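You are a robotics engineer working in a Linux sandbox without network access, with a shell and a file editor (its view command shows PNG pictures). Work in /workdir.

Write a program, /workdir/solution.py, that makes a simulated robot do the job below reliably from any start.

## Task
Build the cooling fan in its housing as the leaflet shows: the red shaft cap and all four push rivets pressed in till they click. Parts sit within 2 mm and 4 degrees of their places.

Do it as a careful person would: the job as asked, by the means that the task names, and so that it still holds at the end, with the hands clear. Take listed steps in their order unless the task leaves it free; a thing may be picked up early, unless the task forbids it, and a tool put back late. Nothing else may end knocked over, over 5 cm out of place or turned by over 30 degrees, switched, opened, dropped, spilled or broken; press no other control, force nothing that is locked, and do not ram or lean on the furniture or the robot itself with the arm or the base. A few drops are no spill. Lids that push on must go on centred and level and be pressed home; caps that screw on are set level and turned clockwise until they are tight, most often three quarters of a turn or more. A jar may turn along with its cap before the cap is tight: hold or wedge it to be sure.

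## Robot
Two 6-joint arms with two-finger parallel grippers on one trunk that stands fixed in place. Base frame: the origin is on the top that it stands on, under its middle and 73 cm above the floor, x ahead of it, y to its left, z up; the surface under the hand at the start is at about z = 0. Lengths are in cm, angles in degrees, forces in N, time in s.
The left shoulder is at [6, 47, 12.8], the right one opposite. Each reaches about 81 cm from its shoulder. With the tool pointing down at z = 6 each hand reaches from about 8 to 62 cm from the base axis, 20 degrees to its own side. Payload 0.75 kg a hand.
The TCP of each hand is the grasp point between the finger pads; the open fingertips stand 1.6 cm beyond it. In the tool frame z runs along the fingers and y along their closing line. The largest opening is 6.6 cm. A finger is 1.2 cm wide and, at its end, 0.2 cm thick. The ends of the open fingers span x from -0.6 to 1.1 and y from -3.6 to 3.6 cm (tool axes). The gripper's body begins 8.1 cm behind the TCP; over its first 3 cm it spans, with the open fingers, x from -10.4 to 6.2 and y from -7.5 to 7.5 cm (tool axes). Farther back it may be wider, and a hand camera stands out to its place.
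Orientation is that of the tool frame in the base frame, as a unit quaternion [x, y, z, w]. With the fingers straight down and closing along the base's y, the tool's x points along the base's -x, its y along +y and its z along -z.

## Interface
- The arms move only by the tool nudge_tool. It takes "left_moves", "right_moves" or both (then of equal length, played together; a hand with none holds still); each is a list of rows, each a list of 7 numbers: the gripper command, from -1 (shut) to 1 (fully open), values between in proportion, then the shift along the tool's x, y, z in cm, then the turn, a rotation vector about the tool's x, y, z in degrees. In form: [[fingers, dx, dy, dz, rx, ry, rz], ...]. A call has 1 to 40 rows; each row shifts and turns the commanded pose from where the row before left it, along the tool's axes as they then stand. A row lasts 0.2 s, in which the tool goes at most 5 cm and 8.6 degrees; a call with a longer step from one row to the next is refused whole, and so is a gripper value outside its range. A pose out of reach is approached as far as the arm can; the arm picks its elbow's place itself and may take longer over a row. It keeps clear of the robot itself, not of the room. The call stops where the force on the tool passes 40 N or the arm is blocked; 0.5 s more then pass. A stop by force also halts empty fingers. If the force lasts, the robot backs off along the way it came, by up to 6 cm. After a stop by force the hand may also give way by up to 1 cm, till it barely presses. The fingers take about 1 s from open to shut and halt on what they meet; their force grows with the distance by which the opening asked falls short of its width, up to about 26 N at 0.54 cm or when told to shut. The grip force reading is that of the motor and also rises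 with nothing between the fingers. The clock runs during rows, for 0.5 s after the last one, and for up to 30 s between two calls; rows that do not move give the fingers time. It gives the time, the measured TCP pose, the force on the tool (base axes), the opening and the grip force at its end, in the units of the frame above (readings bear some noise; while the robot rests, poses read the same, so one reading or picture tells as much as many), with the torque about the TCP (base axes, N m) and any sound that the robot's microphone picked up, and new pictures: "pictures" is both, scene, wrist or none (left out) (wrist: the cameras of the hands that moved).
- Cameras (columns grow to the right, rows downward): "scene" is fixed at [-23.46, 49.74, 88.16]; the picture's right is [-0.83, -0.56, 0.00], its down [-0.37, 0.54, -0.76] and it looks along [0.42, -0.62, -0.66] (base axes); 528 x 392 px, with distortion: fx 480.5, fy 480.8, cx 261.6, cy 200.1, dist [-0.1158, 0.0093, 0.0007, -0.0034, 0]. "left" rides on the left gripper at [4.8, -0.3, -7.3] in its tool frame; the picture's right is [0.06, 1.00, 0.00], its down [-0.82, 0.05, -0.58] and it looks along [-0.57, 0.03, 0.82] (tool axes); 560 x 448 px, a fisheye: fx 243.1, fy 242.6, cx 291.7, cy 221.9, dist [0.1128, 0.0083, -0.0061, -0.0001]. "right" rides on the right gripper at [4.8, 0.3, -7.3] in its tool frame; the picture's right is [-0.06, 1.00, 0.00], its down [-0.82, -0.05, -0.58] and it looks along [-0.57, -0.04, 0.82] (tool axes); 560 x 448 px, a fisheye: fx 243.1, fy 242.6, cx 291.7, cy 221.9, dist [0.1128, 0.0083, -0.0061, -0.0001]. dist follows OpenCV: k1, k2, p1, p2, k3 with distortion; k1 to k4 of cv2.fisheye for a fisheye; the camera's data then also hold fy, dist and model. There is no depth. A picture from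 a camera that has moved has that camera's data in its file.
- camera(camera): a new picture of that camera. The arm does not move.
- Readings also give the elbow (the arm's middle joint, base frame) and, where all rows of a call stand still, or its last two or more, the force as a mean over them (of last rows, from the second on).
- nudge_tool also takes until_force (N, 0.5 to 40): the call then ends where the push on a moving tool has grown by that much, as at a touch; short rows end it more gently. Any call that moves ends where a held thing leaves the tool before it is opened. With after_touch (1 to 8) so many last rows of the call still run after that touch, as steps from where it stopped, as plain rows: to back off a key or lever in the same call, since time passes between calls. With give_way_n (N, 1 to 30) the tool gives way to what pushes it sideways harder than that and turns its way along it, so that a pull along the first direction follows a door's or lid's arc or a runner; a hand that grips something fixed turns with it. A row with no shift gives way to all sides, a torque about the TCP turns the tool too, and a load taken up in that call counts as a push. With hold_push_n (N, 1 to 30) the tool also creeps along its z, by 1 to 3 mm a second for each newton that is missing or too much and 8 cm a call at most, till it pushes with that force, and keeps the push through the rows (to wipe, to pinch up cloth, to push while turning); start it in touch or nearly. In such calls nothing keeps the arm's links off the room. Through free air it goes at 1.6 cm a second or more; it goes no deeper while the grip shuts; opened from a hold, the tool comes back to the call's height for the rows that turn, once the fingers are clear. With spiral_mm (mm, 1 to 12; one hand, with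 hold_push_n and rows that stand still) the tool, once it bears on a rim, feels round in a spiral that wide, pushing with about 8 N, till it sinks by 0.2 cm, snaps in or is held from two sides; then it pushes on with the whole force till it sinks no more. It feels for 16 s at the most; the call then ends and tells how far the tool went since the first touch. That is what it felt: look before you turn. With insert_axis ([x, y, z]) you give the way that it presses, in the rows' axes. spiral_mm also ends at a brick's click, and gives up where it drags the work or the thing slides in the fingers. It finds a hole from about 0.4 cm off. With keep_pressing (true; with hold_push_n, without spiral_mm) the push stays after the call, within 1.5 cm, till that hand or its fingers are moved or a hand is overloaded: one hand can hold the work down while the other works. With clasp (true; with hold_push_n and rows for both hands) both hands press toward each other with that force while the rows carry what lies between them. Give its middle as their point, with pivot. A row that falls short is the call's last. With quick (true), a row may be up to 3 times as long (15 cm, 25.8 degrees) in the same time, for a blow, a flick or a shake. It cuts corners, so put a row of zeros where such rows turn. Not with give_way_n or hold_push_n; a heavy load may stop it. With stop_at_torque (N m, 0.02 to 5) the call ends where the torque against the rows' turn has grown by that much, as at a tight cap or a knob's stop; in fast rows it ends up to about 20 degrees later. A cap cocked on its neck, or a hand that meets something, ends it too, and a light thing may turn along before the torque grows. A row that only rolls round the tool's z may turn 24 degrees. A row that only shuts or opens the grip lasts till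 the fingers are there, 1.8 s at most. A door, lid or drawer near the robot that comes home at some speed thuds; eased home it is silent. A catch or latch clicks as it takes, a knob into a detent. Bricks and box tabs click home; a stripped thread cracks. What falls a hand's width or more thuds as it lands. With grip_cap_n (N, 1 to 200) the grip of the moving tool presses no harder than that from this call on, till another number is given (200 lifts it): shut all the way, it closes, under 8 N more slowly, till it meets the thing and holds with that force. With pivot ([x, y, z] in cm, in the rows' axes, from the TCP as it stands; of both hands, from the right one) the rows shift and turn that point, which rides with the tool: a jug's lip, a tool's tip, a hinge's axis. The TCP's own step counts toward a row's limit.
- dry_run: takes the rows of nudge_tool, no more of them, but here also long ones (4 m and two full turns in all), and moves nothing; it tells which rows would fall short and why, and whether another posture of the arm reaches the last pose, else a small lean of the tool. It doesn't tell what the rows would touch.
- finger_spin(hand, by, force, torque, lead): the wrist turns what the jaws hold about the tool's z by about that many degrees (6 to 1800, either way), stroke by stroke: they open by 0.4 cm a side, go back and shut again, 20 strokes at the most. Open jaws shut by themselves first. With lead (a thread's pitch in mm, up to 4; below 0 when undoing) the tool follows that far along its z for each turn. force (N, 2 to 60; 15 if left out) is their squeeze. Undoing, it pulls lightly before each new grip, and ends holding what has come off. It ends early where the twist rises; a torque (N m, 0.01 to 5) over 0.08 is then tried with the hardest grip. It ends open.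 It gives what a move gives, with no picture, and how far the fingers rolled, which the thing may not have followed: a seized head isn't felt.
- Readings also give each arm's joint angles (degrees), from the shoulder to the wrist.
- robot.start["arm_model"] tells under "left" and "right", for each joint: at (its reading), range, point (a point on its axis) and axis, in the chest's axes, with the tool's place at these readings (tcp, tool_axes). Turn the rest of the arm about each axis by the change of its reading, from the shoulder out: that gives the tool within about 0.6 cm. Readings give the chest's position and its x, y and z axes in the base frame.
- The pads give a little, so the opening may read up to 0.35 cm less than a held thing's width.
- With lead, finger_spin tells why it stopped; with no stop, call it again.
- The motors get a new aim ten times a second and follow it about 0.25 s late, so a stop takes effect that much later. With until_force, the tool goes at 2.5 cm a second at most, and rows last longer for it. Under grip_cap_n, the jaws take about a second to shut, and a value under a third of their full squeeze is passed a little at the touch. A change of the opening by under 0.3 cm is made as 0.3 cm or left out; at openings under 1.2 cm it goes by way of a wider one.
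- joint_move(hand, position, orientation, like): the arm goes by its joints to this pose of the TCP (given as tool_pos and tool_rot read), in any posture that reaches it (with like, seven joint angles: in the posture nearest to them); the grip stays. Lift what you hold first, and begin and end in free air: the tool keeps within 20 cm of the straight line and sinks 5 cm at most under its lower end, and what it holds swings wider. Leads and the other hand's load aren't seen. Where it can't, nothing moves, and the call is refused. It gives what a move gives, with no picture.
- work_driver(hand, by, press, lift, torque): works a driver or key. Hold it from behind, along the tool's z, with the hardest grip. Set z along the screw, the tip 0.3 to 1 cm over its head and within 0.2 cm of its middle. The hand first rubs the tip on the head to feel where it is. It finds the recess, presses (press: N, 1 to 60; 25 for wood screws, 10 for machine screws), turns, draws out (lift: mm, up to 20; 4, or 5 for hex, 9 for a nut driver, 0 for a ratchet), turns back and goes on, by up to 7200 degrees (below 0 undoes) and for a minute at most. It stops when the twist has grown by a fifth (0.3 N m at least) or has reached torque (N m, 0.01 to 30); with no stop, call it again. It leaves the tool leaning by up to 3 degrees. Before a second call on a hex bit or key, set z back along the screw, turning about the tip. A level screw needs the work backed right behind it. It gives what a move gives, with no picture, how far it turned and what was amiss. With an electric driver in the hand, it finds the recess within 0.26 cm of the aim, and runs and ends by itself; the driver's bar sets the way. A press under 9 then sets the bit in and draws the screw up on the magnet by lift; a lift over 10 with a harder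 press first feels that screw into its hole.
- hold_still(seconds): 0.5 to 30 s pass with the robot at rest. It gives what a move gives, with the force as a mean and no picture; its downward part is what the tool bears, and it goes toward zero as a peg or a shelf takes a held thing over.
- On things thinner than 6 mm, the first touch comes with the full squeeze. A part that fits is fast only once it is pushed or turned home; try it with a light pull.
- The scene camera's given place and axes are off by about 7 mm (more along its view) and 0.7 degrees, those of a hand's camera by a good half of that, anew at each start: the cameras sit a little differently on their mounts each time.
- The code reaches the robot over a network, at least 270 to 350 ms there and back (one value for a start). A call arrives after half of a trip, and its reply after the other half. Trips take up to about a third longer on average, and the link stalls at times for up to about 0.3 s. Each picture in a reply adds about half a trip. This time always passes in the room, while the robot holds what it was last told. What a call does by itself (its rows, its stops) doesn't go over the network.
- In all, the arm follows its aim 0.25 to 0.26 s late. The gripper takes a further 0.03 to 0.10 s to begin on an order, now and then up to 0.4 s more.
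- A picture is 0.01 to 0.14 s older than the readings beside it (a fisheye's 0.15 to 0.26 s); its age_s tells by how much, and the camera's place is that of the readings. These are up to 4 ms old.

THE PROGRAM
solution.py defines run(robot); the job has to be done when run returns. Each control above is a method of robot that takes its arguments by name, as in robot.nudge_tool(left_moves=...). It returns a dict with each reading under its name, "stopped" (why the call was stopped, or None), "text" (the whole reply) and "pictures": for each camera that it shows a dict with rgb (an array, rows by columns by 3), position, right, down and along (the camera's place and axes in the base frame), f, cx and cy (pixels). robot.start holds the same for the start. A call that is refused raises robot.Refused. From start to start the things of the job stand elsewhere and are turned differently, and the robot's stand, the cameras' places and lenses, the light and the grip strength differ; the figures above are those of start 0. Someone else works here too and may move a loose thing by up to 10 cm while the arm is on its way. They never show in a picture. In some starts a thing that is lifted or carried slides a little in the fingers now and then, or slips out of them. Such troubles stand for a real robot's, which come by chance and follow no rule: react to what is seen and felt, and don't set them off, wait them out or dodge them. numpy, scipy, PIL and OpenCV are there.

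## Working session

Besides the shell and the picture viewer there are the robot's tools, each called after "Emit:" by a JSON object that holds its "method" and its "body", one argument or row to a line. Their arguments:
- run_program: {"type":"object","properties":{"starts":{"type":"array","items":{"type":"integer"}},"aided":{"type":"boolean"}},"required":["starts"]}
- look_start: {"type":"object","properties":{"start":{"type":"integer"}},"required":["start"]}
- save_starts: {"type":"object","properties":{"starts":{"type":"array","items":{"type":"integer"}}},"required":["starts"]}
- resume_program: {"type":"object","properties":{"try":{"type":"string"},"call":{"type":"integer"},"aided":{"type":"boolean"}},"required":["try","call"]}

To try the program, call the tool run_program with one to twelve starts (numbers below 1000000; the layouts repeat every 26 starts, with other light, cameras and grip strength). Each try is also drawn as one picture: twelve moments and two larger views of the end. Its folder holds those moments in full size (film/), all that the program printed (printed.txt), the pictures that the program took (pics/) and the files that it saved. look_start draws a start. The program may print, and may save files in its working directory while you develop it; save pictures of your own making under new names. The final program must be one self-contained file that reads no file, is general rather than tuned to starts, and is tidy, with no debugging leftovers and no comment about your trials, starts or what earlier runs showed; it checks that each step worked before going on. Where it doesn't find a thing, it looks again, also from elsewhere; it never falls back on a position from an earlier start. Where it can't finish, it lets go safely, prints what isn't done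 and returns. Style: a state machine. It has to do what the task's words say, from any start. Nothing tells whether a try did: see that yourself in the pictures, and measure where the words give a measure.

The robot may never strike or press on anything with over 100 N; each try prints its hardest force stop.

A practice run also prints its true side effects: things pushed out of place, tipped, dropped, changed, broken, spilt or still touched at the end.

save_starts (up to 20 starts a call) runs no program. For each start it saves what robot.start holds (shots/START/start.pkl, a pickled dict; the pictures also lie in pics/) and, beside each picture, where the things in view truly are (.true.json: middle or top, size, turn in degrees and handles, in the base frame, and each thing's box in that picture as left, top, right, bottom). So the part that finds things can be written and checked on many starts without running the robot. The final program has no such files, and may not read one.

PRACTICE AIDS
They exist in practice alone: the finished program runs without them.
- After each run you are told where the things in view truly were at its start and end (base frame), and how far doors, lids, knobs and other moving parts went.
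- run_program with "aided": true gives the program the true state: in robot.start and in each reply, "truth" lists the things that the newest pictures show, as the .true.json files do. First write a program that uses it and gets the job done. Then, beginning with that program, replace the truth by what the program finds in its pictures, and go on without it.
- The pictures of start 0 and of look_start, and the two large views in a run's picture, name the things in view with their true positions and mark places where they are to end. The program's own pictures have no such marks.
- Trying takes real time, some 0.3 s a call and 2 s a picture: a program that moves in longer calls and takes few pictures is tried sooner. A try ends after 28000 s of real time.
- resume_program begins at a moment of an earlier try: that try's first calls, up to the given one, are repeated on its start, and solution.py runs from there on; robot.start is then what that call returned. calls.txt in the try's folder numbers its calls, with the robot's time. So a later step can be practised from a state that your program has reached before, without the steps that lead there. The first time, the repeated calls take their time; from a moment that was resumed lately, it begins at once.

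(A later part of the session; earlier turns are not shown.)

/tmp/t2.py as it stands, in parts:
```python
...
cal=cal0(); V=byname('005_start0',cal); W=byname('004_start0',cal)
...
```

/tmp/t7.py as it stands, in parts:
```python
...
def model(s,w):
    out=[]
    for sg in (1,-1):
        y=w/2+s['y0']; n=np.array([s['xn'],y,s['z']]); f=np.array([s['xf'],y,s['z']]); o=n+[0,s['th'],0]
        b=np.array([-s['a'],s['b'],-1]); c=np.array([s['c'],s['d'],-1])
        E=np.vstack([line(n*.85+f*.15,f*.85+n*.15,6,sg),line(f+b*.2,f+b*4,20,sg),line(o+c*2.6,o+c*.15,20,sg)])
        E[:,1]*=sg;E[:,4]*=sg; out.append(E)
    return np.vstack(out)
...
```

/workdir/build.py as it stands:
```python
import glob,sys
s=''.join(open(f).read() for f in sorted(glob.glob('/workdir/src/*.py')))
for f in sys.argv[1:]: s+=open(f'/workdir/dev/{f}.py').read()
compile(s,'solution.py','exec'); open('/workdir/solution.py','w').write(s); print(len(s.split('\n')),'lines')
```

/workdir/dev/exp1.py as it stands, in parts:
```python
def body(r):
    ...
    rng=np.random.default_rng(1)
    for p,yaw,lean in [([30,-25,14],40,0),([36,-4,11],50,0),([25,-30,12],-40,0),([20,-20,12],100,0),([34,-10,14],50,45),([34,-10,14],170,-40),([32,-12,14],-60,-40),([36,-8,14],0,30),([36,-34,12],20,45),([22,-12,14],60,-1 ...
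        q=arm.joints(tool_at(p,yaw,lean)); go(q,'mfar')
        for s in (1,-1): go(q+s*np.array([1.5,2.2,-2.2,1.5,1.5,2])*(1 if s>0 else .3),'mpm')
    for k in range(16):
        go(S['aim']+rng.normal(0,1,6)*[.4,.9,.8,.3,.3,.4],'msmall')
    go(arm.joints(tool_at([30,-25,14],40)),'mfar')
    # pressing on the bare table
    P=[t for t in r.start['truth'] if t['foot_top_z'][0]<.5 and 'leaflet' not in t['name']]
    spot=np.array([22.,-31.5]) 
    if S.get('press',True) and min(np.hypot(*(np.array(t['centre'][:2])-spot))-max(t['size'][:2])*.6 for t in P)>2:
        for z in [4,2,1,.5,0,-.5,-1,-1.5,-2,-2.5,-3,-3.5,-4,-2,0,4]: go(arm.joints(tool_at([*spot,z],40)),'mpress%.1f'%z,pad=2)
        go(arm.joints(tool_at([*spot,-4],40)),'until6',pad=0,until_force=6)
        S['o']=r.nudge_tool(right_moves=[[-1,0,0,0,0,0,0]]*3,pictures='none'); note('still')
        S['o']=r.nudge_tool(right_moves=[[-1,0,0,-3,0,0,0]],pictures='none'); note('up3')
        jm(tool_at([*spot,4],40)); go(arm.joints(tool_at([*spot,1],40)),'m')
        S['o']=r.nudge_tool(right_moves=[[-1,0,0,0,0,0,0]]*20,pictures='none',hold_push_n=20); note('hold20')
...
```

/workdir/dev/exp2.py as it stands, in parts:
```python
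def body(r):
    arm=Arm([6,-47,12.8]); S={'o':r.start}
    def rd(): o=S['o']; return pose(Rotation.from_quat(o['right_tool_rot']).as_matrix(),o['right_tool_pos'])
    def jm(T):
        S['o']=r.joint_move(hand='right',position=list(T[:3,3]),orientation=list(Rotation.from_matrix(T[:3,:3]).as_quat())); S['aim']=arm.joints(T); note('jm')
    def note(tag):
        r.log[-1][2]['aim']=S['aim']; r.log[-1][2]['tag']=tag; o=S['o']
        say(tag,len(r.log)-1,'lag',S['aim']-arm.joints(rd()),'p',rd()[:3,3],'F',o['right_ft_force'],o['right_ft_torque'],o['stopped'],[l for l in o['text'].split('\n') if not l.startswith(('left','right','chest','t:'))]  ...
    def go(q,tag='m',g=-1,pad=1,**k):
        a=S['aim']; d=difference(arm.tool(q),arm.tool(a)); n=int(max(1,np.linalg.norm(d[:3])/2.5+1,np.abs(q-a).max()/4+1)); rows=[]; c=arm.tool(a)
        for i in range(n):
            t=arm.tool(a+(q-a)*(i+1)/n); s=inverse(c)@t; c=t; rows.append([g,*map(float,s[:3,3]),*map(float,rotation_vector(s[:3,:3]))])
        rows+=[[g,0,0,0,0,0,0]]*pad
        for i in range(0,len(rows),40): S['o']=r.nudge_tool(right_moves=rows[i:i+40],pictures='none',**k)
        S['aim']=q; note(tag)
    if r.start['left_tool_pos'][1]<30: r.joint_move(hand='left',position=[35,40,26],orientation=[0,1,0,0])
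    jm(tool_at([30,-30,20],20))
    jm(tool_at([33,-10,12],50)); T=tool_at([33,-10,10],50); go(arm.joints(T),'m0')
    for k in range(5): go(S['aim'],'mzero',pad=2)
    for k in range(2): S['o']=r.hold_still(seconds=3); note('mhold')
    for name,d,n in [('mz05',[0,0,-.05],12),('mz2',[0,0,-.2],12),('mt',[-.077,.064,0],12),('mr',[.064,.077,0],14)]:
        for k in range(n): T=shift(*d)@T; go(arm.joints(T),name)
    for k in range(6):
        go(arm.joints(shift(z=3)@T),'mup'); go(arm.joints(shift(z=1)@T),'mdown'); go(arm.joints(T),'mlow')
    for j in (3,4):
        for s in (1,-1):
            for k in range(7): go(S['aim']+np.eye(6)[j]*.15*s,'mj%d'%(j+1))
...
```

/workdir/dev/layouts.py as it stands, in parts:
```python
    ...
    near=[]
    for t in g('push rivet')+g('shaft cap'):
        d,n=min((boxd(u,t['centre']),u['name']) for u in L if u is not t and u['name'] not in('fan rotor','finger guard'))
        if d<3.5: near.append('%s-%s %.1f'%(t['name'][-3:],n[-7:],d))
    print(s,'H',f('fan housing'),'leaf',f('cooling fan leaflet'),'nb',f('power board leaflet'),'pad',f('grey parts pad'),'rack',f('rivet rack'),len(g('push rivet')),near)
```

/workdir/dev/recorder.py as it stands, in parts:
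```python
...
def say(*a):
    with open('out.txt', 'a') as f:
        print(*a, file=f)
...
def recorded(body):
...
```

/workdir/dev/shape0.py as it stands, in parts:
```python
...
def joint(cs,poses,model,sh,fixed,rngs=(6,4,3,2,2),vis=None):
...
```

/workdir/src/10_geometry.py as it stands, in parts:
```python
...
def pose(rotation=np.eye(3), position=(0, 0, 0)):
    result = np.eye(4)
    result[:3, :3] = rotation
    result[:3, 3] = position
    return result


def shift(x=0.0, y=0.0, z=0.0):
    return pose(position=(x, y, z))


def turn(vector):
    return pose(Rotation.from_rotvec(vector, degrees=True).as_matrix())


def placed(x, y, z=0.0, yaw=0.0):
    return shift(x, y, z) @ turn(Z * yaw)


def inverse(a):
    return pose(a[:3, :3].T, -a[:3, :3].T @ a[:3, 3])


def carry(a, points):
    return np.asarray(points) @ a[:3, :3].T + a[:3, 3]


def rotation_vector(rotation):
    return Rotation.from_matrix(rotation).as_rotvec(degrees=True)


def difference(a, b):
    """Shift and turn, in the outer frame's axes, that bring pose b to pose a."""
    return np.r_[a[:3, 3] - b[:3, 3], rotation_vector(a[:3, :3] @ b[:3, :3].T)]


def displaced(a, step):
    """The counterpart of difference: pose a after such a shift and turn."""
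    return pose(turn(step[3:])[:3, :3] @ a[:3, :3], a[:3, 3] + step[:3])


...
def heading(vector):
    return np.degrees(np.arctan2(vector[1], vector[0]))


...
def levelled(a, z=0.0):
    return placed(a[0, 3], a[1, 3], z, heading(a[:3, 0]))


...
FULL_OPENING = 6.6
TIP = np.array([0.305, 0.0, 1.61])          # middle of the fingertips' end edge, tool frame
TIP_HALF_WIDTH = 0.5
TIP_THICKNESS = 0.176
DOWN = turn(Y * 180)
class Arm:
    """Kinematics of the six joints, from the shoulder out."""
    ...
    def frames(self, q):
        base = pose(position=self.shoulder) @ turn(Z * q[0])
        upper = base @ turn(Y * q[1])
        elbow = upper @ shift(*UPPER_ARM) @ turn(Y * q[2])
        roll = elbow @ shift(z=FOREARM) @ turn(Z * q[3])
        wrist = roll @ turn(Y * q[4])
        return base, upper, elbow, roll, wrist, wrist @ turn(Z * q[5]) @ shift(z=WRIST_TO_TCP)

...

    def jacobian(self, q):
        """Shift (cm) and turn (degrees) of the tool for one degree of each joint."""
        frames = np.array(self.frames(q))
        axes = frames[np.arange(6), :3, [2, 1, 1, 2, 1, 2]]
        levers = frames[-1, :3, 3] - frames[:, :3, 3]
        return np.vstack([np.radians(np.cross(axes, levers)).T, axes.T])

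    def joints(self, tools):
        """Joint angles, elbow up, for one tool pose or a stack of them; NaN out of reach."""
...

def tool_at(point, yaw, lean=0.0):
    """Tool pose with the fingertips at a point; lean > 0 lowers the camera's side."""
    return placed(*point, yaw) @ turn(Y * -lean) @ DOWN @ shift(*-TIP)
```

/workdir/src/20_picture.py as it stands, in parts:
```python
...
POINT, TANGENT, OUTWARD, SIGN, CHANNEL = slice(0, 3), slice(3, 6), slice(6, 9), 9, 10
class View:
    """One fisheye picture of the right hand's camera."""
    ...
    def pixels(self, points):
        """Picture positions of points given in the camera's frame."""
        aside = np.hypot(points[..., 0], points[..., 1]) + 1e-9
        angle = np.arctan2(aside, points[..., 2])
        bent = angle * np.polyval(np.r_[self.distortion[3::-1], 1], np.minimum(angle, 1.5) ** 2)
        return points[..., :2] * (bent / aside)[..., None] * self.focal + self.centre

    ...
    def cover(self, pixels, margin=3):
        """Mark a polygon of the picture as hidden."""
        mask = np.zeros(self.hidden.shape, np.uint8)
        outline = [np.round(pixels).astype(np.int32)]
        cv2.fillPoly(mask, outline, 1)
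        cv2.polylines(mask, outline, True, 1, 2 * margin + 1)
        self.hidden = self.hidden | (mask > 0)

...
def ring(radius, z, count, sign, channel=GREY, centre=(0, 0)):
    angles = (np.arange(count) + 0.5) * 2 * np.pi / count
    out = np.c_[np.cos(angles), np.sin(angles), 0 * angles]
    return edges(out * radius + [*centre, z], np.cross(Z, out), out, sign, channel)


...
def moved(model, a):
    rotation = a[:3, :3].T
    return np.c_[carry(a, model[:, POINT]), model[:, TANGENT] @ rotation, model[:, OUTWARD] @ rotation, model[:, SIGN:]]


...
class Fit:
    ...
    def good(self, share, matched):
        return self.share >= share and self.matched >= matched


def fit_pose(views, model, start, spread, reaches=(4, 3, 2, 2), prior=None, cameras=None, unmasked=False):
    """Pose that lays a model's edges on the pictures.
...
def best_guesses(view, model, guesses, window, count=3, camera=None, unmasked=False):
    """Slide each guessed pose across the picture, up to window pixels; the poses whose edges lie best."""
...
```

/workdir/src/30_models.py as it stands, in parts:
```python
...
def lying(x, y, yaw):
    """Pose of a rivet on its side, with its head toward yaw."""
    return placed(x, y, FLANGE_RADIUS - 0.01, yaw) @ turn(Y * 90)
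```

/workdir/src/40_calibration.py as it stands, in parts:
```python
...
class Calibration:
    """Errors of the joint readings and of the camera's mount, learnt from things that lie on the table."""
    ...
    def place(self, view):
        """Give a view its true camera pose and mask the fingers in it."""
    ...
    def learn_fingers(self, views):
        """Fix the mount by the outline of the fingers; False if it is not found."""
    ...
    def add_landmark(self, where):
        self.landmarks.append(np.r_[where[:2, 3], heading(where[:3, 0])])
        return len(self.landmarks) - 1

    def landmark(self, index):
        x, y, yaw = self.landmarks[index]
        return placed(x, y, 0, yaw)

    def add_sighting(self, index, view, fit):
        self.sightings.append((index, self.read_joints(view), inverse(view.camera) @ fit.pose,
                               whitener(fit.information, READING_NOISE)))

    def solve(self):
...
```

```bash
cd /workdir && python - <<'EOF'
s=open('src/10_geometry.py').read()
a=s.index('def tool_at(')
s=s[:a]+'''def tool_at(point, yaw, lean=0.0, roll=0.0):
    """Tool pose with the fingertips at a point; lean > 0 lowers the camera's side, roll lowers one finger."""
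    return placed(*point, yaw) @ turn(Y * -lean) @ turn(X * roll) @ DOWN @ shift(*-TIP)
'''
s=s.replace('''def turn(vector):
    return pose(Rotation.from_rotvec(vector, degrees=True).as_matrix())
''','''def turn(vector):
    return pose(cv2.Rodrigues(np.radians(vector, dtype=float))[0])
''')
open('src/10_geometry.py','w').write(s)
EOF
cat > src/50_hand.py <<'EOF'


# ---------------------------------------------------------------------------
# Moving the right hand
# ---------------------------------------------------------------------------

FRICTION_PLAY = np.array([0.27, 0.63, 0.52, 0.15, 0.15, 0.25])     # degrees that a joint trails its aim
SAG_AT_REST = np.array([0.0, 0.3, -0.62, 0.0, 0.0, 0.0])
SAG_PER_LEVER = np.array([0.0, 0.027, 0.0, 0.06, 0.03, 0.0])       # degrees for each cm of the hand's lever
JOINT_STIFFNESS = np.array([43.0, 265.0, 227.0, 10.4, 37.1, 10.4])  # N m / rad
HAND_MASS_CENTRE = np.array([0.0, 0.0, -12.0])
MAX_ROWS = 40


class Trouble(Exception):
    """A step cannot go on as planned."""


def read_pose(reply):
    return pose(Rotation.from_quat(reply["right_tool_rot"]).as_matrix(), reply["right_tool_pos"])


class Hand:
    """Takes the hand to true poses, allowing for the joints' friction, sag and reading errors."""

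    def __init__(self, robot):
        start = robot.start
        self.robot = robot
        self.arm = Arm(start["chest position"]
                       + np.array(start["arm_model"]["right"]["point"][1]) @ np.array(start["chest axes"]))
        camera = View(start["pictures"]["right"], FULL_OPENING).read_pose
        self.calibration = Calibration(self.arm, inverse(read_pose(start)) @ camera)
        self.opening = FULL_OPENING
        self.extra_trail = np.zeros((2, 6))
        self.clicks = 0
        self._note(start)
        self.aim = self.joints

    def _note(self, reply):
        self.reply = reply
        self.joints = self.arm.joints(read_pose(reply))
        self.width = reply["right_grip_width"]
        self.clicks += "click" in reply["text"]

    @property
    def tool(self):
        return self.calibration.tool(self.joints)

    def _trail(self, joints, sense):
        """By how much the aims must lead joints that turn in this sense (-1 to 1 each)."""
        lever = np.degrees(self.arm.jacobian(joints, HAND_MASS_CENTRE)[2])
        learnt = self.extra_trail[0] * (1 - sense) / 2 + self.extra_trail[1] * (1 + sense) / 2
        return SAG_AT_REST + SAG_PER_LEVER * lever + FRICTION_PLAY * sense + learnt

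    def _rows(self, aims):
        tools = [self.arm.tool(aim) for aim in (self.aim, *aims)]
        steps = [inverse(before) @ after for before, after in zip(tools, tools[1:])]
        fingers = float(np.clip(2 * self.opening / FULL_OPENING - 1, -1, 1))
        return [[fingers, *step[:3, 3].tolist(), *rotation_vector(step[:3, :3]).tolist()] for step in steps]

    def _subdivided(self, start, path, pace):
        """The path in steps of at most pace cm and 2 * pace degrees."""
        steps = []
        for before, after in zip((start, *path), path):
            rate = self.arm.jacobian((before + after) / 2) @ (after - before)
            count = int(max(np.linalg.norm(rate[:3]), np.linalg.norm(rate[3:]) / 2,
                            np.abs(after - before).max() / 3) / pace) + 1
            steps.extend(np.linspace(before, after, count + 1)[1:])
        return np.array(steps)

    def _send(self, aims, pictures="none", **options):
        aims = self._subdivided(self.aim, aims, 3.6)
        for first in range(0, len(aims), MAX_ROWS):
            part = aims[first:first + MAX_ROWS]
            self._note(self.robot.nudge_tool(right_moves=self._rows(part), pictures=pictures, **options))
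            self.aim = part[-1]
            if self.reply["stopped"] or "short by" in self.reply["text"]:
                self.aim = self.joints
                raise Trouble(self.reply["stopped"] or "a move fell short")

    def take_aim(self):
        """Tell the arm, in free air, an aim that is known in the base frame; rows only shift that aim."""
        aim = self.joints + self._trail(self.joints, np.zeros(6))
        tool = self.arm.tool(aim)
        self._note(self.robot.joint_move(hand="right", position=tool[:3, 3].tolist(),
                                         orientation=Rotation.from_matrix(tool[:3, :3]).as_quat().tolist()))
        self.aim = aim

    def _aims(self, path, pace):
        path = self._subdivided(self.joints, path, pace)
        senses = np.clip(np.diff(path, axis=0, prepend=[self.joints]) / 0.04, -1, 1)
        return np.array([joints + self._trail(joints, sense) for joints, sense in zip(path, senses)]), senses[-1]

    def can_follow(self, path):
        """Whether the robot lets the arm go along this path of joint readings."""
        aims = self._aims(path, 3.0)[0]
        sample = aims[np.unique(np.linspace(0, len(aims) - 1, MAX_ROWS).round().astype(int))]
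        return "fall short" not in self.robot.dry_run(right_moves=self._rows(sample))["text"]

    def follow(self, path, pace=3.0, free=True):
        """Go along a path of joint readings; a move through free air refines the friction estimate."""
        aims, sense = self._aims(path, pace)
        self._send([*aims, aims[-1]])
        if free:
            miss = np.clip(path[-1] - self.joints, -0.5, 0.5)
            self.extra_trail += miss * np.array([0.4 - 0.2 * sense, 0.4 + 0.2 * sense]) * np.abs(sense)
            self.extra_trail = np.clip(self.extra_trail, -0.6, 0.6)

    def line(self, start, target):
        """Joint readings along the straight line between two true poses."""
        step = difference(target, start)
        count = int(np.linalg.norm(step[:3]) / 1.5 + np.linalg.norm(step[3:]) / 5) + 1
        path = self.calibration.joints(np.array([displaced(start, step * (k + 1) / count) for k in range(count)]))
        if np.isnan(path).any():
            raise Trouble("a pose is out of reach")
        return path

    def glide(self, target, pace=1.0, free=True):
        self.follow(self.line(self.tool, target), pace, free)

    def settle(self, target, point=TIP, aside=0.06, upright=0.15, tries=6):
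        """Correct the pose until a point that rides with the tool is where the target puts it."""
        for _ in range(tries):
            miss = carry(target, point) - carry(self.tool, point)
            askew = np.linalg.norm(difference(target, self.tool)[3:]) > 0.8
            if not askew and np.linalg.norm(miss[:2]) < aside and abs(miss[2]) < upright:
                break
            self.glide(target if askew else shift(*miss * [1, 1, abs(miss[2]) > upright / 2]) @ self.tool)

    def bear(self, start, force, point):
        """Add a downward force (N) at a point to the aim start, with nothing sideways."""
        torques = -force * np.degrees(self.arm.jacobian(self.joints, point)[2]) / 100
        aim = start + np.degrees(torques / JOINT_STIFFNESS)
        self._send([*np.linspace(self.aim, aim, 5)[1:], aim])

    def grip(self, opening):
        self.opening = opening
        self._send([self.aim] * 2)

    def look(self):
        self._send([self.aim], pictures="wrist")
        return self.calibration.place(View(self.reply["pictures"]["right"], max(self.width, 0)))
EOF
python - <<'EOF'
s=open('/workdir/src/10_geometry.py').read()
s=s.replace('''    def jacobian(self, q):
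        """Shift (cm) and turn (degrees) of the tool for one degree of each joint."""''','''    def jacobian(self, q, point=(0, 0, 0)):
        """Shift (cm) and turn (degrees) of a point of the tool for one degree of each joint."""''')
s=s.replace("levers = frames[-1, :3, 3] - frames[:, :3, 3]","levers = carry(frames[-1], point) - frames[:, :3, 3]")
open('/workdir/src/10_geometry.py','w').write(s)
EOF
cat > src/60_room.py <<'EOF'


# ---------------------------------------------------------------------------
# Keeping clear of things, and choosing poses that the arm can take
# ---------------------------------------------------------------------------

JOINT_LOW = np.array([-20.0, -60.0, 36.0, -165.0, 18.0, -168.0])
JOINT_HIGH = np.array([75.5, 66.0, 165.0, 165.0, 120.0, 168.0])


class Solid:
    """A prism that reaches down from its top; its plan is a rectangle with rounded corners."""

    def __init__(self, where, half_x, half_y, top, rounding=0.0):
        self.to_local = inverse(where)
        self.core = np.array([half_x, half_y]) - rounding
        self.top = top
        self.rounding = rounding

    def distance(self, points):
        local = carry(self.to_local, points)
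        x, y, up = np.abs(local[..., 0]) - self.core[0], np.abs(local[..., 1]) - self.core[1], local[..., 2] - self.top
        aside = np.hypot(np.maximum(x, 0), np.maximum(y, 0)) + np.minimum(np.maximum(x, y), 0) - self.rounding
        return np.hypot(np.maximum(aside, 0), np.maximum(up, 0)) + np.minimum(np.maximum(aside, up), 0)


def post(where, radius, top):
    return Solid(where, radius, radius, top, radius)


TABLE = Solid(np.eye(4), 500, 500, 0)


def lattice(xs, ys, zs):
    return np.stack(np.meshgrid(xs, ys, zs), -1).reshape(-1, 3)


def hand_points(opening):
    """Points on the outside of the fingers, the gripper's body and the wrist, in the tool frame."""
    fingers = [lattice([TIP[0] - TIP_HALF_WIDTH - 0.352 * back, TIP[0], TIP[0] + TIP_HALF_WIDTH + 0.2 * back],
                       np.array([-1, 1]) * (opening / 2 + TIP_THICKNESS + 0.443 * back), [TIP[2] - back])
               for back in (0, 0.6, 1.3, 2.2, 3.3, 4.6, 6.2, 8.0)]
    return np.vstack([*fingers, lattice([-3.5, 3.0], np.linspace(-7.5, 7.5, 7), [-8.1, -11]),
                      lattice([6.2], [-2, 0, 2], [-8.1, -11]), lattice([-7, -10.4], [-2.5, 0, 2.5], [-9.4, -13]),
                      lattice([-3.5, 3.5], [-3.5, 3.5], [-15, -19, -23])])


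def clearance(tools, opening, solids, load=None):
    """Room, beyond a margin that grows toward the wrist, between the hand at each pose and the solids."""
    points = hand_points(opening)
    margins = np.minimum(0.1 + 0.09 * (TIP[2] - points[:, 2]), 1.2)
    if load is not None:
        points, margins = np.vstack([points, load]), np.r_[margins, np.zeros(len(load))]
    placed_points = points @ np.swapaxes(tools[:, :3, :3], 1, 2) + tools[:, None, :3, 3]
    return np.min([(solid.distance(placed_points) - margins).min(1) for solid in solids], axis=0)


def strain(joints):
    """Cost of postures, rising toward the joints' limits and the stretched arm and wrist; infinite beyond them."""
    inside = np.nan_to_num(np.minimum(joints - JOINT_LOW, JOINT_HIGH - joints), nan=-1)
    cost = (np.maximum(1 - inside / [3, 8, 25, 20, 22, 25], 0) ** 2).sum(-1) + 0.2 * (joints[..., 5] / 180) ** 2
    return np.where(inside.min(-1) < 0, np.inf, cost)


def route(hand, target, opening, solids, load=None):
    """Path of joint readings to a true pose, lifted at the shoulder as far as it takes to clear the solids."""
    start, end = hand.joints, hand.calibration.joints(target)
    if np.isnan(end).any():
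        return None
    at_ends = clearance(np.array([hand.tool, target]), opening, solids, load).min()
    for lift in (0, 3, 6, 10, 15, 21, 28):
        raised = np.eye(6)[1] * -lift
        corners = [start, start + raised, end + raised, end] if lift else [start, end]
        path = np.vstack([np.linspace(a, b, int(np.abs(b - a).max() / 2) + 2)[1:] for a, b in zip(corners, corners[1:])])
        room = clearance(np.array([hand.calibration.tool(joints) for joints in path]), opening, solids, load)
        if room.min() >= min(1.5, at_ends - 0.15):
            return np.array(corners[1:])
    return None
EOF
```

```text
(no output)
```

```bash
cd /workdir && python - <<'EOF'
s=open('src/60_room.py').read()
a=s.index('def route(')
s=s[:a]+'''def route(hand, target, opening, solids, load=None):
    """Path of joint readings to a true pose, lifted at the shoulder as far as it takes to clear the solids."""
    start, end = hand.joints, hand.calibration.joints(target)
    if np.isnan(end).any():
        return None
    for lift in (0, 3, 6, 10, 15, 21, 28):
        raised = np.eye(6)[1] * -lift
        corners = [start, start + raised, end + raised, end] if lift else [start, end]
        path = np.vstack([np.linspace(a, b, int(np.abs(b - a).max() / 2) + 2) for a, b in zip(corners, corners[1:])])
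        tools = np.array([hand.calibration.tool(joints) for joints in path])
        room = clearance(tools, opening, solids, load)
        needed = [room[k] - 0.1 + 0.25 * np.linalg.norm(tools[:, :3, 3] - tools[k, :3, 3], axis=1) for k in (0, -1)]
        if (room >= np.minimum(np.min(needed, axis=0), 1.5)).all():
            return np.repeat(corners[1:], 2, axis=0)[:-1]
    return None


def ranked(hand, steps, limit=12):
    """Indices of the best options; each step gives (tool poses by option, opening, solids, room wanted)."""
    cost = sum(strain(hand.calibration.joints(tools)) for tools, _, _, _ in steps)
    for tools, opening, solids, wanted in steps:
        open_options = np.flatnonzero(np.isfinite(cost))
        if len(open_options):
            room = clearance(tools[open_options], opening, solids)
            cost[open_options] += np.where(room < 0, np.inf, 2 * np.maximum(1 - room / wanted, 0) ** 2)
    return cost
'''
open('src/60_room.py','w').write(s)
EOF
cat > dev/proto.py <<'EOF'
SHOULDER=np.array([6.,-47.])
def leaflet_solid(t):
    foot=placed(*t['centre'][:2],0,t['yaw']+90)@shift(-9.65,0,0)
    return Solid(foot@turn(Y*-63.4)@shift(14.8,0,0),14.8,21,0)
class Proto:
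    def __init__(s,r):
        s.r=r; s.h=Hand(r); s.cal=s.h.calibration; s.things={}; s.held=None; s.load=None
    def truth(s,name,all=False):
        t=[t for t in s.r.truth if t['name']==name]; return t if all else (t[0] if t else None)
    def solids(s,*without):
        out=[TABLE,post(np.eye(4),5,100),Solid(shift(y=-80),200,19,100)]+s.fixed
        for n,w in s.things.items():
            if n in without: continue
            out+= [Solid(w,6.2,6.2,4.3)] if n=='housing' else [post(w,5.4,1.5),post(w,2.1,2.4)] if n=='rotor' else [post(w,5.7,1.55),post(w,1.7,2.7),Solid(w,5.9,5.9,.55)] if n=='guard' else [post(w,.8,1.1)] if n=='cap' else [post(levelled(w),1.2,1.3)]
        return out
    def travel(s,T):
        p=route(s.h,T,s.h.opening,s.solids(),s.load)
        if p is None: raise Trouble('no route')
        if not s.h.can_follow(p): say(s.r.log[-1][2]['text']); return False
        s.h.follow(p,2.5); return True
    def go(s,Ts,cost):
        for i in np.argsort(cost)[:8]:
            if np.isfinite(cost[i]) and route(s.h,Ts[i],s.h.opening,s.solids(),s.load) is not None and s.travel(Ts[i]): say('  go',len(s.r.log),s.h.joints,'cost %.2f'%cost[i],'miss',difference(s.h.tool,Ts[i])); return i
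        raise Trouble('no way')
    def look(s):
        v=s.h.look(); v.n=len(s.r.log)-1; return v
    def prepare(s):
        r,h=s.r,s.h; seen=list(r.start['truth'])
        if r.start['left_tool_pos'][1]<30: r.joint_move(hand='left',position=[35,40,26],orientation=[0,1,0,0])
        h.take_aim(); s.fixed=[]
        s.travel(tool_at([22,-14,20],30)); vs=[]
        for op in (1.6,3.3,4.9,6.6): h.grip(op); vs.append(s.look()); seen+=r.truth
        say('fingers',s.cal.learn_fingers(vs[::-1]))
        L={(t['name'],tuple(t['centre'])):t for t in seen}.values(); k=0
        for t in L:
            w=placed(*t['centre'][:2],0,t['yaw']); n=t['name']
            if 'leaflet' in n: s.fixed.append(leaflet_solid(t))
            elif n=='rivet rack': s.fixed.append(Solid(w,9,1.8,1.5))
            elif n=='grey parts pad': s.fixed.append(Solid(w,6,10.5,5.3))
            elif n=='push rivet': s.things['rivet%d'%k]=lying(*t['centre'][:2],t['yaw']+180)@shift(z=.15); k+=1
            elif n in('fan housing','fan rotor','finger guard','shaft cap'): s.things[n.split()[1]]=w
        say(list(s.things))
    def viewpoints(s,point,yaws,leans,dist=(1.5,0,10.5)):
        return np.array([tool_at(point,y,l)@shift(*(TIP-dist)) for y in yaws for l in leans])
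    def calibrate(s):
        h=s.h; H=s.things['housing']; idx=s.cal.add_landmark(H)
        Ts=s.viewpoints(H[:3,3]+[0,0,2.5],range(0,360,20),(-35,-20,0,20,35)); base=ranked(h,[(Ts,6.6,s.solids(),3)]); Q=s.cal.joints(Ts); done=[]
        for k in range(9):
            cost=base+(0 if not done else -np.min([np.linalg.norm((Q-q)*[1,1,1,1.5,1,.6],axis=1) for q in done],0)/25)
            if not done: cost=base+np.abs(Q[:,5])/30+np.abs(Q[:,3])/20
            i=s.go(Ts,np.nan_to_num(cost,nan=np.inf,posinf=np.inf)); done.append(Q[i]); v=s.look(); H=s.cal.landmark(idx); n=len(s.cal.sightings)
            gs=best_guesses(v,housing_edges,[H@shift(z=dz)@turn(Z*a) for a in ((-8,-4,0,4,8) if n<2 else (-2,0,2)) for dz in ((-1.5,0,1.5) if n<2 else (0,))],50 if n<2 else 20,2)
            f=max([fit_pose([v],housing_edges,g,[2,2,2,4,4,6],(6,4,3,2,2)) for g in gs],key=lambda f:f.matched)
            if f.good(.5,80): s.cal.add_sighting(idx,v,f); s.cal.solve()
            say('cal',v.n,f.matched,'%.2f'%f.share,difference(f.pose,H),s.cal.offsets)
        H=s.cal.landmark(idx); t=s.truth('fan housing'); s.things['housing']=H
        a=heading(H[:2,3]-SHOULDER)-heading(np.array(t['centre'][:2])-SHOULDER); s.toCal=shift(*SHOULDER,0)@turn(Z*a)@shift(*-SHOULDER,0)
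        for n in s.things:
            if n!='housing': s.things[n]=s.toCal@s.things[n]
    def refit(s,v,name,model,turns=(0,),window=14,spread=(1,1,.15,.5,.5,10)):
        w=s.things[name]
        gs=best_guesses(v,model,[pose(turn(Z*a)[:3,:3]@w[:3,:3],w[:3,3]) for a in turns],window,2)
        f=max([fit_pose([v],model,g,spread,prior=pose(g[:3,:3],[*g[:2,3],w[2,3]])) for g in gs],key=lambda f:f.matched)
        say('  refit',name,v.n,f.matched,'%.2f'%f.share,difference(f.pose,w)); return f
    def inhand(s,v,model,spread=(.3,.1,.3,2,4,2)):
        cam=[s.cal.mount]; g=best_guesses(v,model,[s.held],8,1,cam[0])[0]
        f=fit_pose([v],model,g,spread,prior=s.held,cameras=cam); say('  inhand',v.n,f.matched,'%.2f'%f.share,difference(f.pose,s.held),'width',s.h.width); return f
    def report(s,tag,*names):
        say('  TRUTH',tag,[(t['name'],t['centre'],t['yaw'],t['tilt'],t['foot_top_z']) for t in s.r.truth if t['name'] in names])
    def pick(s,name,model,height,opening,turns,radius,places):
        h=s.h; h.grip(opening); w=s.things[name]
        opts=[(y,l) for y in range(0,360,15) for l in (0,8,16,24,-8,-16,-24)]
        G=np.array([tool_at([0,0,height],y,l) for y,l in opts]); Ts=levelled(w)@G
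        cost=ranked(h,[(Ts,opening,s.solids(name)[1:],1),(shift(z=3)@Ts,opening,s.solids(),1)])+np.array([(l/20)**2 for y,l in opts])
        for i in np.flatnonzero(np.isfinite(cost)):
            cost[i]+=strain(s.cal.joints(shift(z=3)@places@G[i])).min()
        i=s.go(shift(z=3)@Ts,cost); say('pick',name,opts[i])
        v=s.look(); f=s.refit(v,name,model,turns); s.things[name]=f.pose
        T=shift(*(f.pose[:3,3]-levelled(w)[:3,3]))@Ts[i]
        h.settle(shift(z=1.5)@T,aside=.15,upright=.3); h.glide(shift(z=.3)@T); h.settle(T,aside=.08,upright=.1); say('  at',difference(h.tool,T))
        s.held=inverse(h.tool)@f.pose; s.held[1,3]=0; h.grip(0); say('  grip',h.width,h.reply['right_grasp_force'],difference(h.tool,T)); del s.things[name]
        h.glide(shift(z=3)@T); v=s.look(); s.held=s.inhand(v,model).pose
        s.load=carry(s.held,ring(radius,0,16,0)[:,POINT])
    def goal(s,seat,free=True):
        """tool pose that puts the held part on the seat"""
        if free:
            now=s.h.tool@s.held; axis=np.cross(now[:3,2],seat[:3,2]); seat=pose(turn(np.degrees(axis))[:3,:3]@now[:3,:3],seat[:3,3])
        return seat@inverse(s.held)
    def align(s,model,seat_in_housing,lift,free,hmodel=frame_edges,point=(0,0,0),spread=(.3,.1,.3,2,4,2)):
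        h=s.h; v=s.look(); s.held=s.inhand(v,model,spread).pose
        E=moved(model(v,(inverse(s.held)@s.cal.mount)[:3,3]),inverse(s.cal.mount)@s.held)
        v.cover(cv2.convexHull(v.pixels(E[:,POINT]).astype(np.float32))[:,0])
        H=s.things['housing']; f=fit_pose([v],hmodel,H,[.15,.15,.1,.2,.2,.3],(3,2,2)); say('  housing',f.matched,'%.2f'%f.share,difference(f.pose,H))
        T=s.goal(f.pose@seat_in_housing,free); n=len(s.r.log); P=carry(s.held,point)
        h.settle(shift(z=lift)@T,P); say('  settled',len(s.r.log)-n,carry(h.tool,P)-carry(shift(z=lift)@T,P),difference(h.tool,T)[3:])
        return T
    def lower(s,T,heights,P):
        h=s.h
        for z in heights:
            h.glide(shift(z=z)@T,free=False); say('  lower %.2f'%z,carry(h.tool,P)-carry(T,P),h.reply['right_ft_force'],s.sound())
    def sound(s): return [l for l in s.h.reply['text'].split('\n') if not l.startswith(('left','right','chest','t:'))]
    def press(s,T,P,forces):
        h=s.h; start=h.aim; c=h.clicks
        for F in forces:
            h.bear(start,F,P); say('  press',F,carry(h.tool,P)-carry(T,P),h.reply['right_ft_force'],s.sound())
            if h.clicks>c: break
        h.bear(start,0,P); say('  eased',carry(h.tool,P)-carry(T,P),h.reply['right_ft_force'])
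    def release(s,op,up=3):
        h=s.h; h.grip(op); s.held=s.load=None; h.glide(shift(z=up)@h.tool); return s.look()
    def places(s,z,step): return np.array([s.things['housing']@placed(0,0,z,a) for a in range(0,360,step)])
    def bring(s,P,lift,opening):
        Ts=P@inverse(s.held); cost=ranked(s.h,[(Ts,opening,s.solids('housing'),1),(shift(z=lift)@Ts,opening,s.solids('housing'),1)]); return s.go(shift(z=lift)@Ts,cost)
    def rotor(s):
        P=s.places(.9,15); s.pick('rotor',rotor_edges,1.8,5.6,range(0,52,5),5.4,shift(z=3)@P)
        s.bring(P,6,5.2); seat=shift(z=.9)
        s.align(rotor_edges,seat,4.2,True); T=s.align(rotor_edges,seat,3.7,True); p=s.held[:3,3]
        s.lower(T,[3.2,2.7,2,1,.5,.2,0,-.2,-.4],p); s.look(); s.report('held','fan rotor','fan housing')
        s.release(5.2); s.report('rotor','fan rotor','fan housing')
    def cap(s):
        P=s.places(3.4,15); s.pick('cap',cap_edges,.35,2.6,(0,),.8,P)
        s.bring(P,4,2.6); seat=shift(z=3.4)
        s.align(cap_edges,seat,1.6,True); T=s.align(cap_edges,seat,1.15,True); p=s.held[:3,3]
        s.lower(T,[.8,.5,.2],p); s.look(); s.report('held','shaft cap','fan housing'); s.press(T,p,[4,8,12,16,20,25,30]); s.inhand(s.look(),cap_edges)
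        s.release(2.6); s.report('cap','shaft cap','fan rotor','fan housing')
    def guard(s):
        P=s.places(3.7,90); s.pick('guard',guard_edges,1.95,5.0,(-3,0,3),8.3,P)
        i=s.bring(P,4,4.4); seat=placed(0,0,3.7,90*i)
        s.align(guard_edges,seat,1.6,False); T=s.align(guard_edges,seat,1.1,False); p=s.held[:3,3]
        s.lower(T,[.7,.4,.1,-.1,-.3,-.6],p); s.look(); s.report('held','finger guard','fan housing')
        v=s.release(4.4); s.report('guard','finger guard','fan housing')
        s.things['guard']=s.things['housing']@seat; s.refit(v,'guard',guard_edges,spread=(1,1,1,3,3,3))
def body(r):
    p=Proto(r); p.prepare(); p.calibrate()
    for step in (p.rotor,p.cap,p.guard):
        step(); pickle.dump((len(r.log)-1,p.cal,p.things,p.fixed,p.h.extra_trail),open(step.__name__+'.pkl','wb')) if 0 else None
    p.h.grip(6.6); Ts=p.viewpoints(p.things['housing'][:3,3]+[0,0,4],range(0,360,20),(40,50)); p.go(Ts,ranked(p.h,[(Ts,6.6,p.solids(),3)])); p.look()
run=recorded(body)
EOF
python build.py recorder proto
```

```text
1046 lines
```

Emit:
{"method": "run_program", "body": {
  "starts": [0],
  "aided": true
}}

```text
start 0: the program ran to its end; ended at 271 s after 143 calls; force stops 0; side effects: none; picture: runs/011_start0/film.png
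truly, at the start (base frame, cm): fan housing middle [29.7, -3.3, 2.1], turned 82.0 degrees; fan rotor middle [37.2, -20.0, 1.2], turned -90.0 degrees; finger guard middle [31.7, -41.8, 1.4], turned -52.0 degrees; shaft cap middle [10.5, -9.7, 0.6], turned 146.0 degrees; push rivet middle [24.3, -21.1, 0.7], turned -47.0 degrees; push rivet middle [19.6, 4.3, 0.7], turned -92.0 degrees; push rivet middle [39.9, -8.2, 0.7], turned -178.0 degrees; push rivet middle [14.9, -23.2, 0.7], turned -159.0 degrees; pink parts pad middle [30.0, 55.5, 0.6], turned -90.0 degrees; power board leaflet middle [57.4, 35.0, 13.3], turned -90.0 degrees; control card middle [36.5, 17.9, 3.2], turned 180.0 degrees; cartridge fuse middle [28.5, 17.8, 1.7], turned -90.0 degrees; cartridge fuse middle [22.5, 17.8, 1.7], turned -90.0 degrees; grey parts pad middle [30.0, 14.5, 1.1], turned -90.0 degrees; finned rectifier middle [37.0, 11.3, 3.0], turned 0.0 degrees; cooling fan leaflet middle [56.9, -22.8, 13.3], turned -91.0 degrees
truly, at the end (base frame, cm): fan housing middle [29.9, -3.1, 2.1], turned 82.0 degrees; fan rotor middle [29.8, -3.1, 2.2], turned -59.0 degrees; finger guard middle [29.9, -3.2, 4.9], turned -8.0 degrees; shaft cap middle [29.9, -3.1, 4.1], turned 173.0 degrees; push rivet middle [24.3, -21.1, 0.7], turned -47.0 degrees; push rivet middle [19.6, 4.3, 0.7], turned -92.0 degrees; push rivet middle [39.9, -8.2, 0.7], turned -178.0 degrees; push rivet middle [14.9, -23.2, 0.7], turned -159.0 degrees; rivet rack middle [19.0, -9.0, 0.8], turned -90.0 degrees; board transformer middle [29.0, 11.2, 2.9], turned 0.0 degrees; pink parts pad middle [30.0, 55.5, 0.6], turned -90.0 degrees; finned rectifier middle [37.0, 11.3, 3.0], turned 0.0 degrees; power board leaflet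 middle [57.4, 35.0, 13.3], turned -90.0 degrees; terminal block middle [22.0, 11.2, 2.0], turned -90.0 degrees; grey parts pad middle [30.0, 14.5, 1.1], turned -90.0 degrees; control card middle [36.5, 17.9, 3.2], turned 180.0 degrees
```

```bash
cd /workdir && cut -c1-260 runs/011_start0/out.txt | sed 's/  */ /g'
```

```text
fingers True
['housing', 'rotor', 'guard', 'cap', 'rivet0', 'rivet1', 'rivet2', 'rivet3']
 go 14 [61.53 32.74 60.71 -0.04 86.7 1.63] cost 0.05 miss [-0.06 -0.03 -0.02 -0.16 0.04 -0.1 ]
cal 14 253 0.95 [ 0.07 0.25 -0.06 -0.15 -0.44 3.26] [-0. -0.05 -0.02 0.46 0.06 1.08]
 go 17 [ 51.1 2.12 120.12 33.02 30.38 124.62] cost -4.74 miss [-0.07 0.08 0.01 0.2 -0.19 0.3 ]
cal 17 221 0.95 [ 0.14 0.16 0.26 0.51 -1.36 -0.54] [-0. -0.44 0.66 0.32 0.16 3.27]
 go 21 [ 73.51 3.33 118.01 -36.01 33.3 -123.64] cost -4.67 miss [ 0.11 -0.02 0.15 -0.04 -0.15 -0.33]
cal 21 238 0.94 [-0.02 0. -0.04 -0.01 0.05 0.01] [-0. -0.41 0.6 0.25 0.2 3.43]
 go 24 [ 46.18 10.78 104.32 37.24 48.99 -78.81] cost -3.86 miss [ 0.05 -0.05 0.01 -0.28 -0.16 0.36]
cal 24 239 0.93 [ 0.08 0.03 0.01 -0.04 0.1 0. ] [-0. -0.45 0.63 0.2 0.19 3.42]
 go 27 [ 71.26 5.19 112.05 -30.63 35.35 48.7 ] cost -3.79 miss [-0.03 0.02 0.02 0.14 0.2 -0.01]
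cal 27 239 0.93 [ 0.01 -0.03 -0.06 0.16 0.03 0.05] [-0. -0.4 0.56 0.17 0.22 3.38]
 go 30 [ 62.84 27.2 70.01 -0.22 82.33 -140.45] cost -3.25 miss [-0.08 0.1 0.03 0.06 -0.08 -0.09]
cal 30 247 0.93 [-0.01 0.05 -0.01 -0.08 -0.2 -0.03] [-0. -0.38 0.53 0.17 0.24 3.4 ]
 go 34 [ 60.28 26.96 70.77 -0.1 81.6 136.9 ] cost -3.25 miss [ 0.11 0. -0.16 0.29 -0.09 -0.02]
cal 34 252 0.95 [-0.06 0.04 0. 0.06 -0.21 -0.06] [-0. -0.37 0.51 0.16 0.25 3.42]
 go 37 [39.57 31.41 75.3 34.89 81.38 68.2 ] cost -2.76 miss [ 0.04 -0.08 0.12 0.52 -0.21 -0.12]
cal 37 234 0.93 [ 0. -0.03 0.04 -0.18 -0.07 0.06] [-0. -0.37 0.52 0.17 0.24 3.38]
 go 41 [ 44.24 42.62 52.35 31.48 99.54 -117.47] cost -2.22 miss [ 0.11 -0.04 -0.08 0.03 -0.15 -0.37]
cal 41 244 0.94 [ 0.01 0.03 -0.01 -0.17 -0.09 0.08] [-0. -0.35 0.49 0.18 0.25 3.35]
 go 45 [41.01 17.63 98.33 -0.38 63.56 7.46] cost 0.00 miss [ 0.13 -0.08 0.06 -0.07 -0.18 -0.04]
pick rotor (120, 0)
 refit rotor 45 135 0.82 [-0.05 -0.01 0.02 -0.13 -0.29 49.6 ]
 at [ 0. -0.02 0.05 0.18 0.13 0.41]
 grip 4.08 25.8 [-0.01 -0.04 0.01 0.07 0.1 0.41]
 inhand 51 118 0.87 [ 0.01 0.02 0.01 -0.19 -0.39 -0.02] width 4.08
 go 54 [61.79 31.28 68.3 -0.09 80.73 -3.8 ] cost 0.00 miss [-0.08 -0.16 0.02 -0.07 -0.08 -0.48]
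 inhand 54 99 0.73 [-0. -0. 0.01 0.04 -0.18 -0.02] width 4.08
 housing 44 1.00 [ 0. 0.02 0.01 -0.01 -0. -0.02]
 settled 4 [-0.01 0.02 -0.02] [-0.33 -0.18 0.06]
 inhand 59 103 0.76 [ 0. 0. -0. 0.07 0.06 0.09] width 4.08
 housing 65 0.94 [-0.01 0.01 -0.01 -0.03 -0.06 0.01]
 settled 3 [ 0.02 -0.05 0.01] [-0.27 -0.35 0.09]
 lower 3.20 [-0.12 0.02 3.15] [0.3, 0.6, 0.8] []
 lower 2.70 [ 0. -0.02 2.66] [-4.6, -5.0, -0.9] []
 lower 2.00 [0.03 0. 2.01] [0.9, 2.1, 2.4] []
 lower 1.00 [-0.01 -0.02 0.89] [1.0, 2.1, 2.5] []
 lower 0.50 [-0.02 0.01 0.6 ] [2.9, 3.9, 0.6] []
 lower 0.20 [ 0.01 -0.03 0.09] [1.1, 0.7, 3.6] []
 lower 0.00 [ 0.02 -0.02 0.09] [3.9, 6.2, -1.5] []
 lower -0.20 [0.03 0.03 0.08] [-0.3, 1.4, 9.2] []
 lower -0.40 [0.03 0.03 0.07] [-0.4, 0.5, 12.1] []
 TRUTH held [('fan housing', [29.8, -3.3, 2.1], 82.0, 0, [0.0, 4.2]), ('fan rotor', [29.8, -3.2, 2.2], -59.0, 0, [1.0, 3.5])]
 TRUTH rotor [('fan housing', [29.8, -3.3, 2.1], 82.0, 0, [0.0, 4.2]), ('fan rotor', [29.8, -3.2, 2.2], -59.0, 0, [1.0, 3.4])]
 go 79 [ 73.76 12.5 111.61 19.12 56.42 78.24] cost 1.16 miss [ 0.1 0.16 -0.05 -0.04 0.06 0.04]
pick cap (195, -16)
 refit cap 79 44 1.00 [-0.09 0.15 -0.11 -0.09 -0.15 -0. ]
 at [-0. -0.01 -0.03 0.02 0.28 0.26]
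 grip 1.52 25.6 [-0. -0.08 -0.17 0.2 0.03 0.11]
 inhand 85 17 1.00 [-0.03 0.02 0.09 0.03 -1.16 0.01] width 1.48
 go 88 [54.62 36.81 62.46 15.28 88.43 58.04] cost 0.04 miss [ 0.13 -0.22 0.11 0.07 -0.24 -0.41]
 inhand 88 17 1.00 [ 0.05 0. -0.1 0.62 1.15 0.19] width 1.52
 housing 128 1.00 [ 0.09 0.01 0.01 -0.02 -0.07 -0.09]
 settled 2 [-0.05 0.01 -0.01] [-0.23 0.02 -0.18]
 inhand 91 17 1.00 [ 0.02 -0. -0.02 -0.01 0.28 -0. ] width 1.52
 housing 122 0.99 [ 0.07 0.04 0.02 -0.02 -0.05 -0.08]
 settled 2 [0.01 0.01 0.02] [-0.39 0.4 0.03]
 lower 0.80 [ 0.05 -0.03 0.63] [6.0, 7.7, -0.8] []
 lower 0.50 [ 0.01 -0.08 0.28] [1.3, 2.5, -1.5] []
 lower 0.20 [0.01 0. 0.26] [-4.5, -8.0, 0.1] []
 TRUTH held [('fan housing', [29.8, -3.3, 2.1], 82.0, 0, [0.0, 4.2]), ('shaft cap', [29.8, -3.2, 4.4], 179.0, 0, [3.8, 4.9])]
 press 4 [0.1 0.02 0.03] [-1.9, -1.6, 2.0] []
 press 8 [ 0.05 0.01 -0.1 ] [-1.7, -1.7, 6.1] ['heard: snap']
 press 12 [ 0.08 0. -0.12] [-3.2, -1.0, 13.7] []
 press 16 [ 0.1 0.02 -0.18] [-0.7, 3.2, 17.1] []
 press 20 [ 0.11 0.01 -0.2 ] [-3.4, 0.9, 20.6] []
 press 25 [ 0.12 0.01 -0.21] [-3.8, 0.1, 26.1] []
 press 30 [ 0.14 0.01 -0.23] [-4.5, 2.5, 28.1] []
 eased [ 0.07 0.07 -0.01] [-1.9, -5.8, -0.4]
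 inhand 106 17 1.00 [ 0.11 -0. -0.15 0.08 1.74 0.03] width 1.48
 TRUTH cap [('fan housing', [29.9, -3.1, 2.1], 82.0, 0, [0.0, 4.2]), ('fan rotor', [29.8, -3.1, 2.2], -59.0, 0, [1.0, 3.4]), ('shaft cap', [29.9, -3.1, 4.1], 173.0, 0, [3.6, 4.7])]
 go 113 [ 11.48 -8.06 131.54 -0.08 55.84 -0.41] cost 0.00 miss [ 0.11 -0.07 0.19 0.14 -0.28 0.15]
pick guard (60, 0)
 refit guard 113 221 0.89 [-0.23 -0.07 -0.04 -0.06 -0.4 -1.01]
 at [ 0.04 0.01 0.01 -0.09 -0.42 -0.21]
 grip 3.16 25.6 [-0.02 0.07 0.01 -0.22 -0.31 0.13]
 inhand 121 128 0.66 [-0.08 0.04 0.03 0.21 -0.06 0.38] width 3.16
 go 124 [62.18 30.16 68.31 -0.23 80.99 5.5 ] cost 0.00 miss [-0.4 0.03 0.07 0.04 -0.28 0.25]
 inhand 124 146 0.76 [ 0.01 0. -0.01 0.09 -0.14 0.01] width 3.16
 housing 0 0.00 [0. 0. 0. 0. 0. 0.]
 settled 3 [-0.01 0.06 -0.02] [-0.52 -0.25 0.33]
 inhand 128 160 0.83 [-0. -0. 0. -0.08 -0.05 -0. ] width 3.16
 housing 0 0.00 [0. 0. 0. 0. 0. 0.]
 settled 1 [-0.03 -0.01 -0.11] [-0.39 -0.32 0.33]
 lower 0.70 [ 0.01 -0.03 0.76] [0.6, 1.3, 1.4] []
 lower 0.40 [-0.02 -0.25 0.21] [-2.0, -5.5, -1.4] []
 lower 0.10 [0.02 0.01 0.1 ] [3.9, 7.9, -0.7] []
 lower -0.10 [-0.02 -0.04 -0.02] [3.5, 6.7, -0.7] []
 lower -0.30 [ 0.07 0.06 -0.19] [3.2, 4.2, 3.2] []
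 lower -0.60 [ 0.05 0.08 -0.22] [0.9, 2.5, 4.8] []
 TRUTH held [('fan housing', [29.9, -3.1, 2.1], 82.0, 0, [0.0, 4.2]), ('finger guard', [29.8, -3.2, 4.9], -8.0, 1, [3.5, 6.4])]
 TRUTH guard [('fan housing', [29.9, -3.1, 2.1], 82.0, 0, [0.0, 4.2]), ('finger guard', [29.9, -3.2, 4.9], -8.0, 0, [3.5, 6.2])]
 refit guard 139 204 0.86 [ 0.17 0.15 -0.31 -0.26 -0.45 -0.49]
 go 143 [ 43.88 8.44 107.47 44.86 48.92 -85.49] cost 0.05 miss [-0.01 0.01 0.13 -0.18 0.25 0.17]
```

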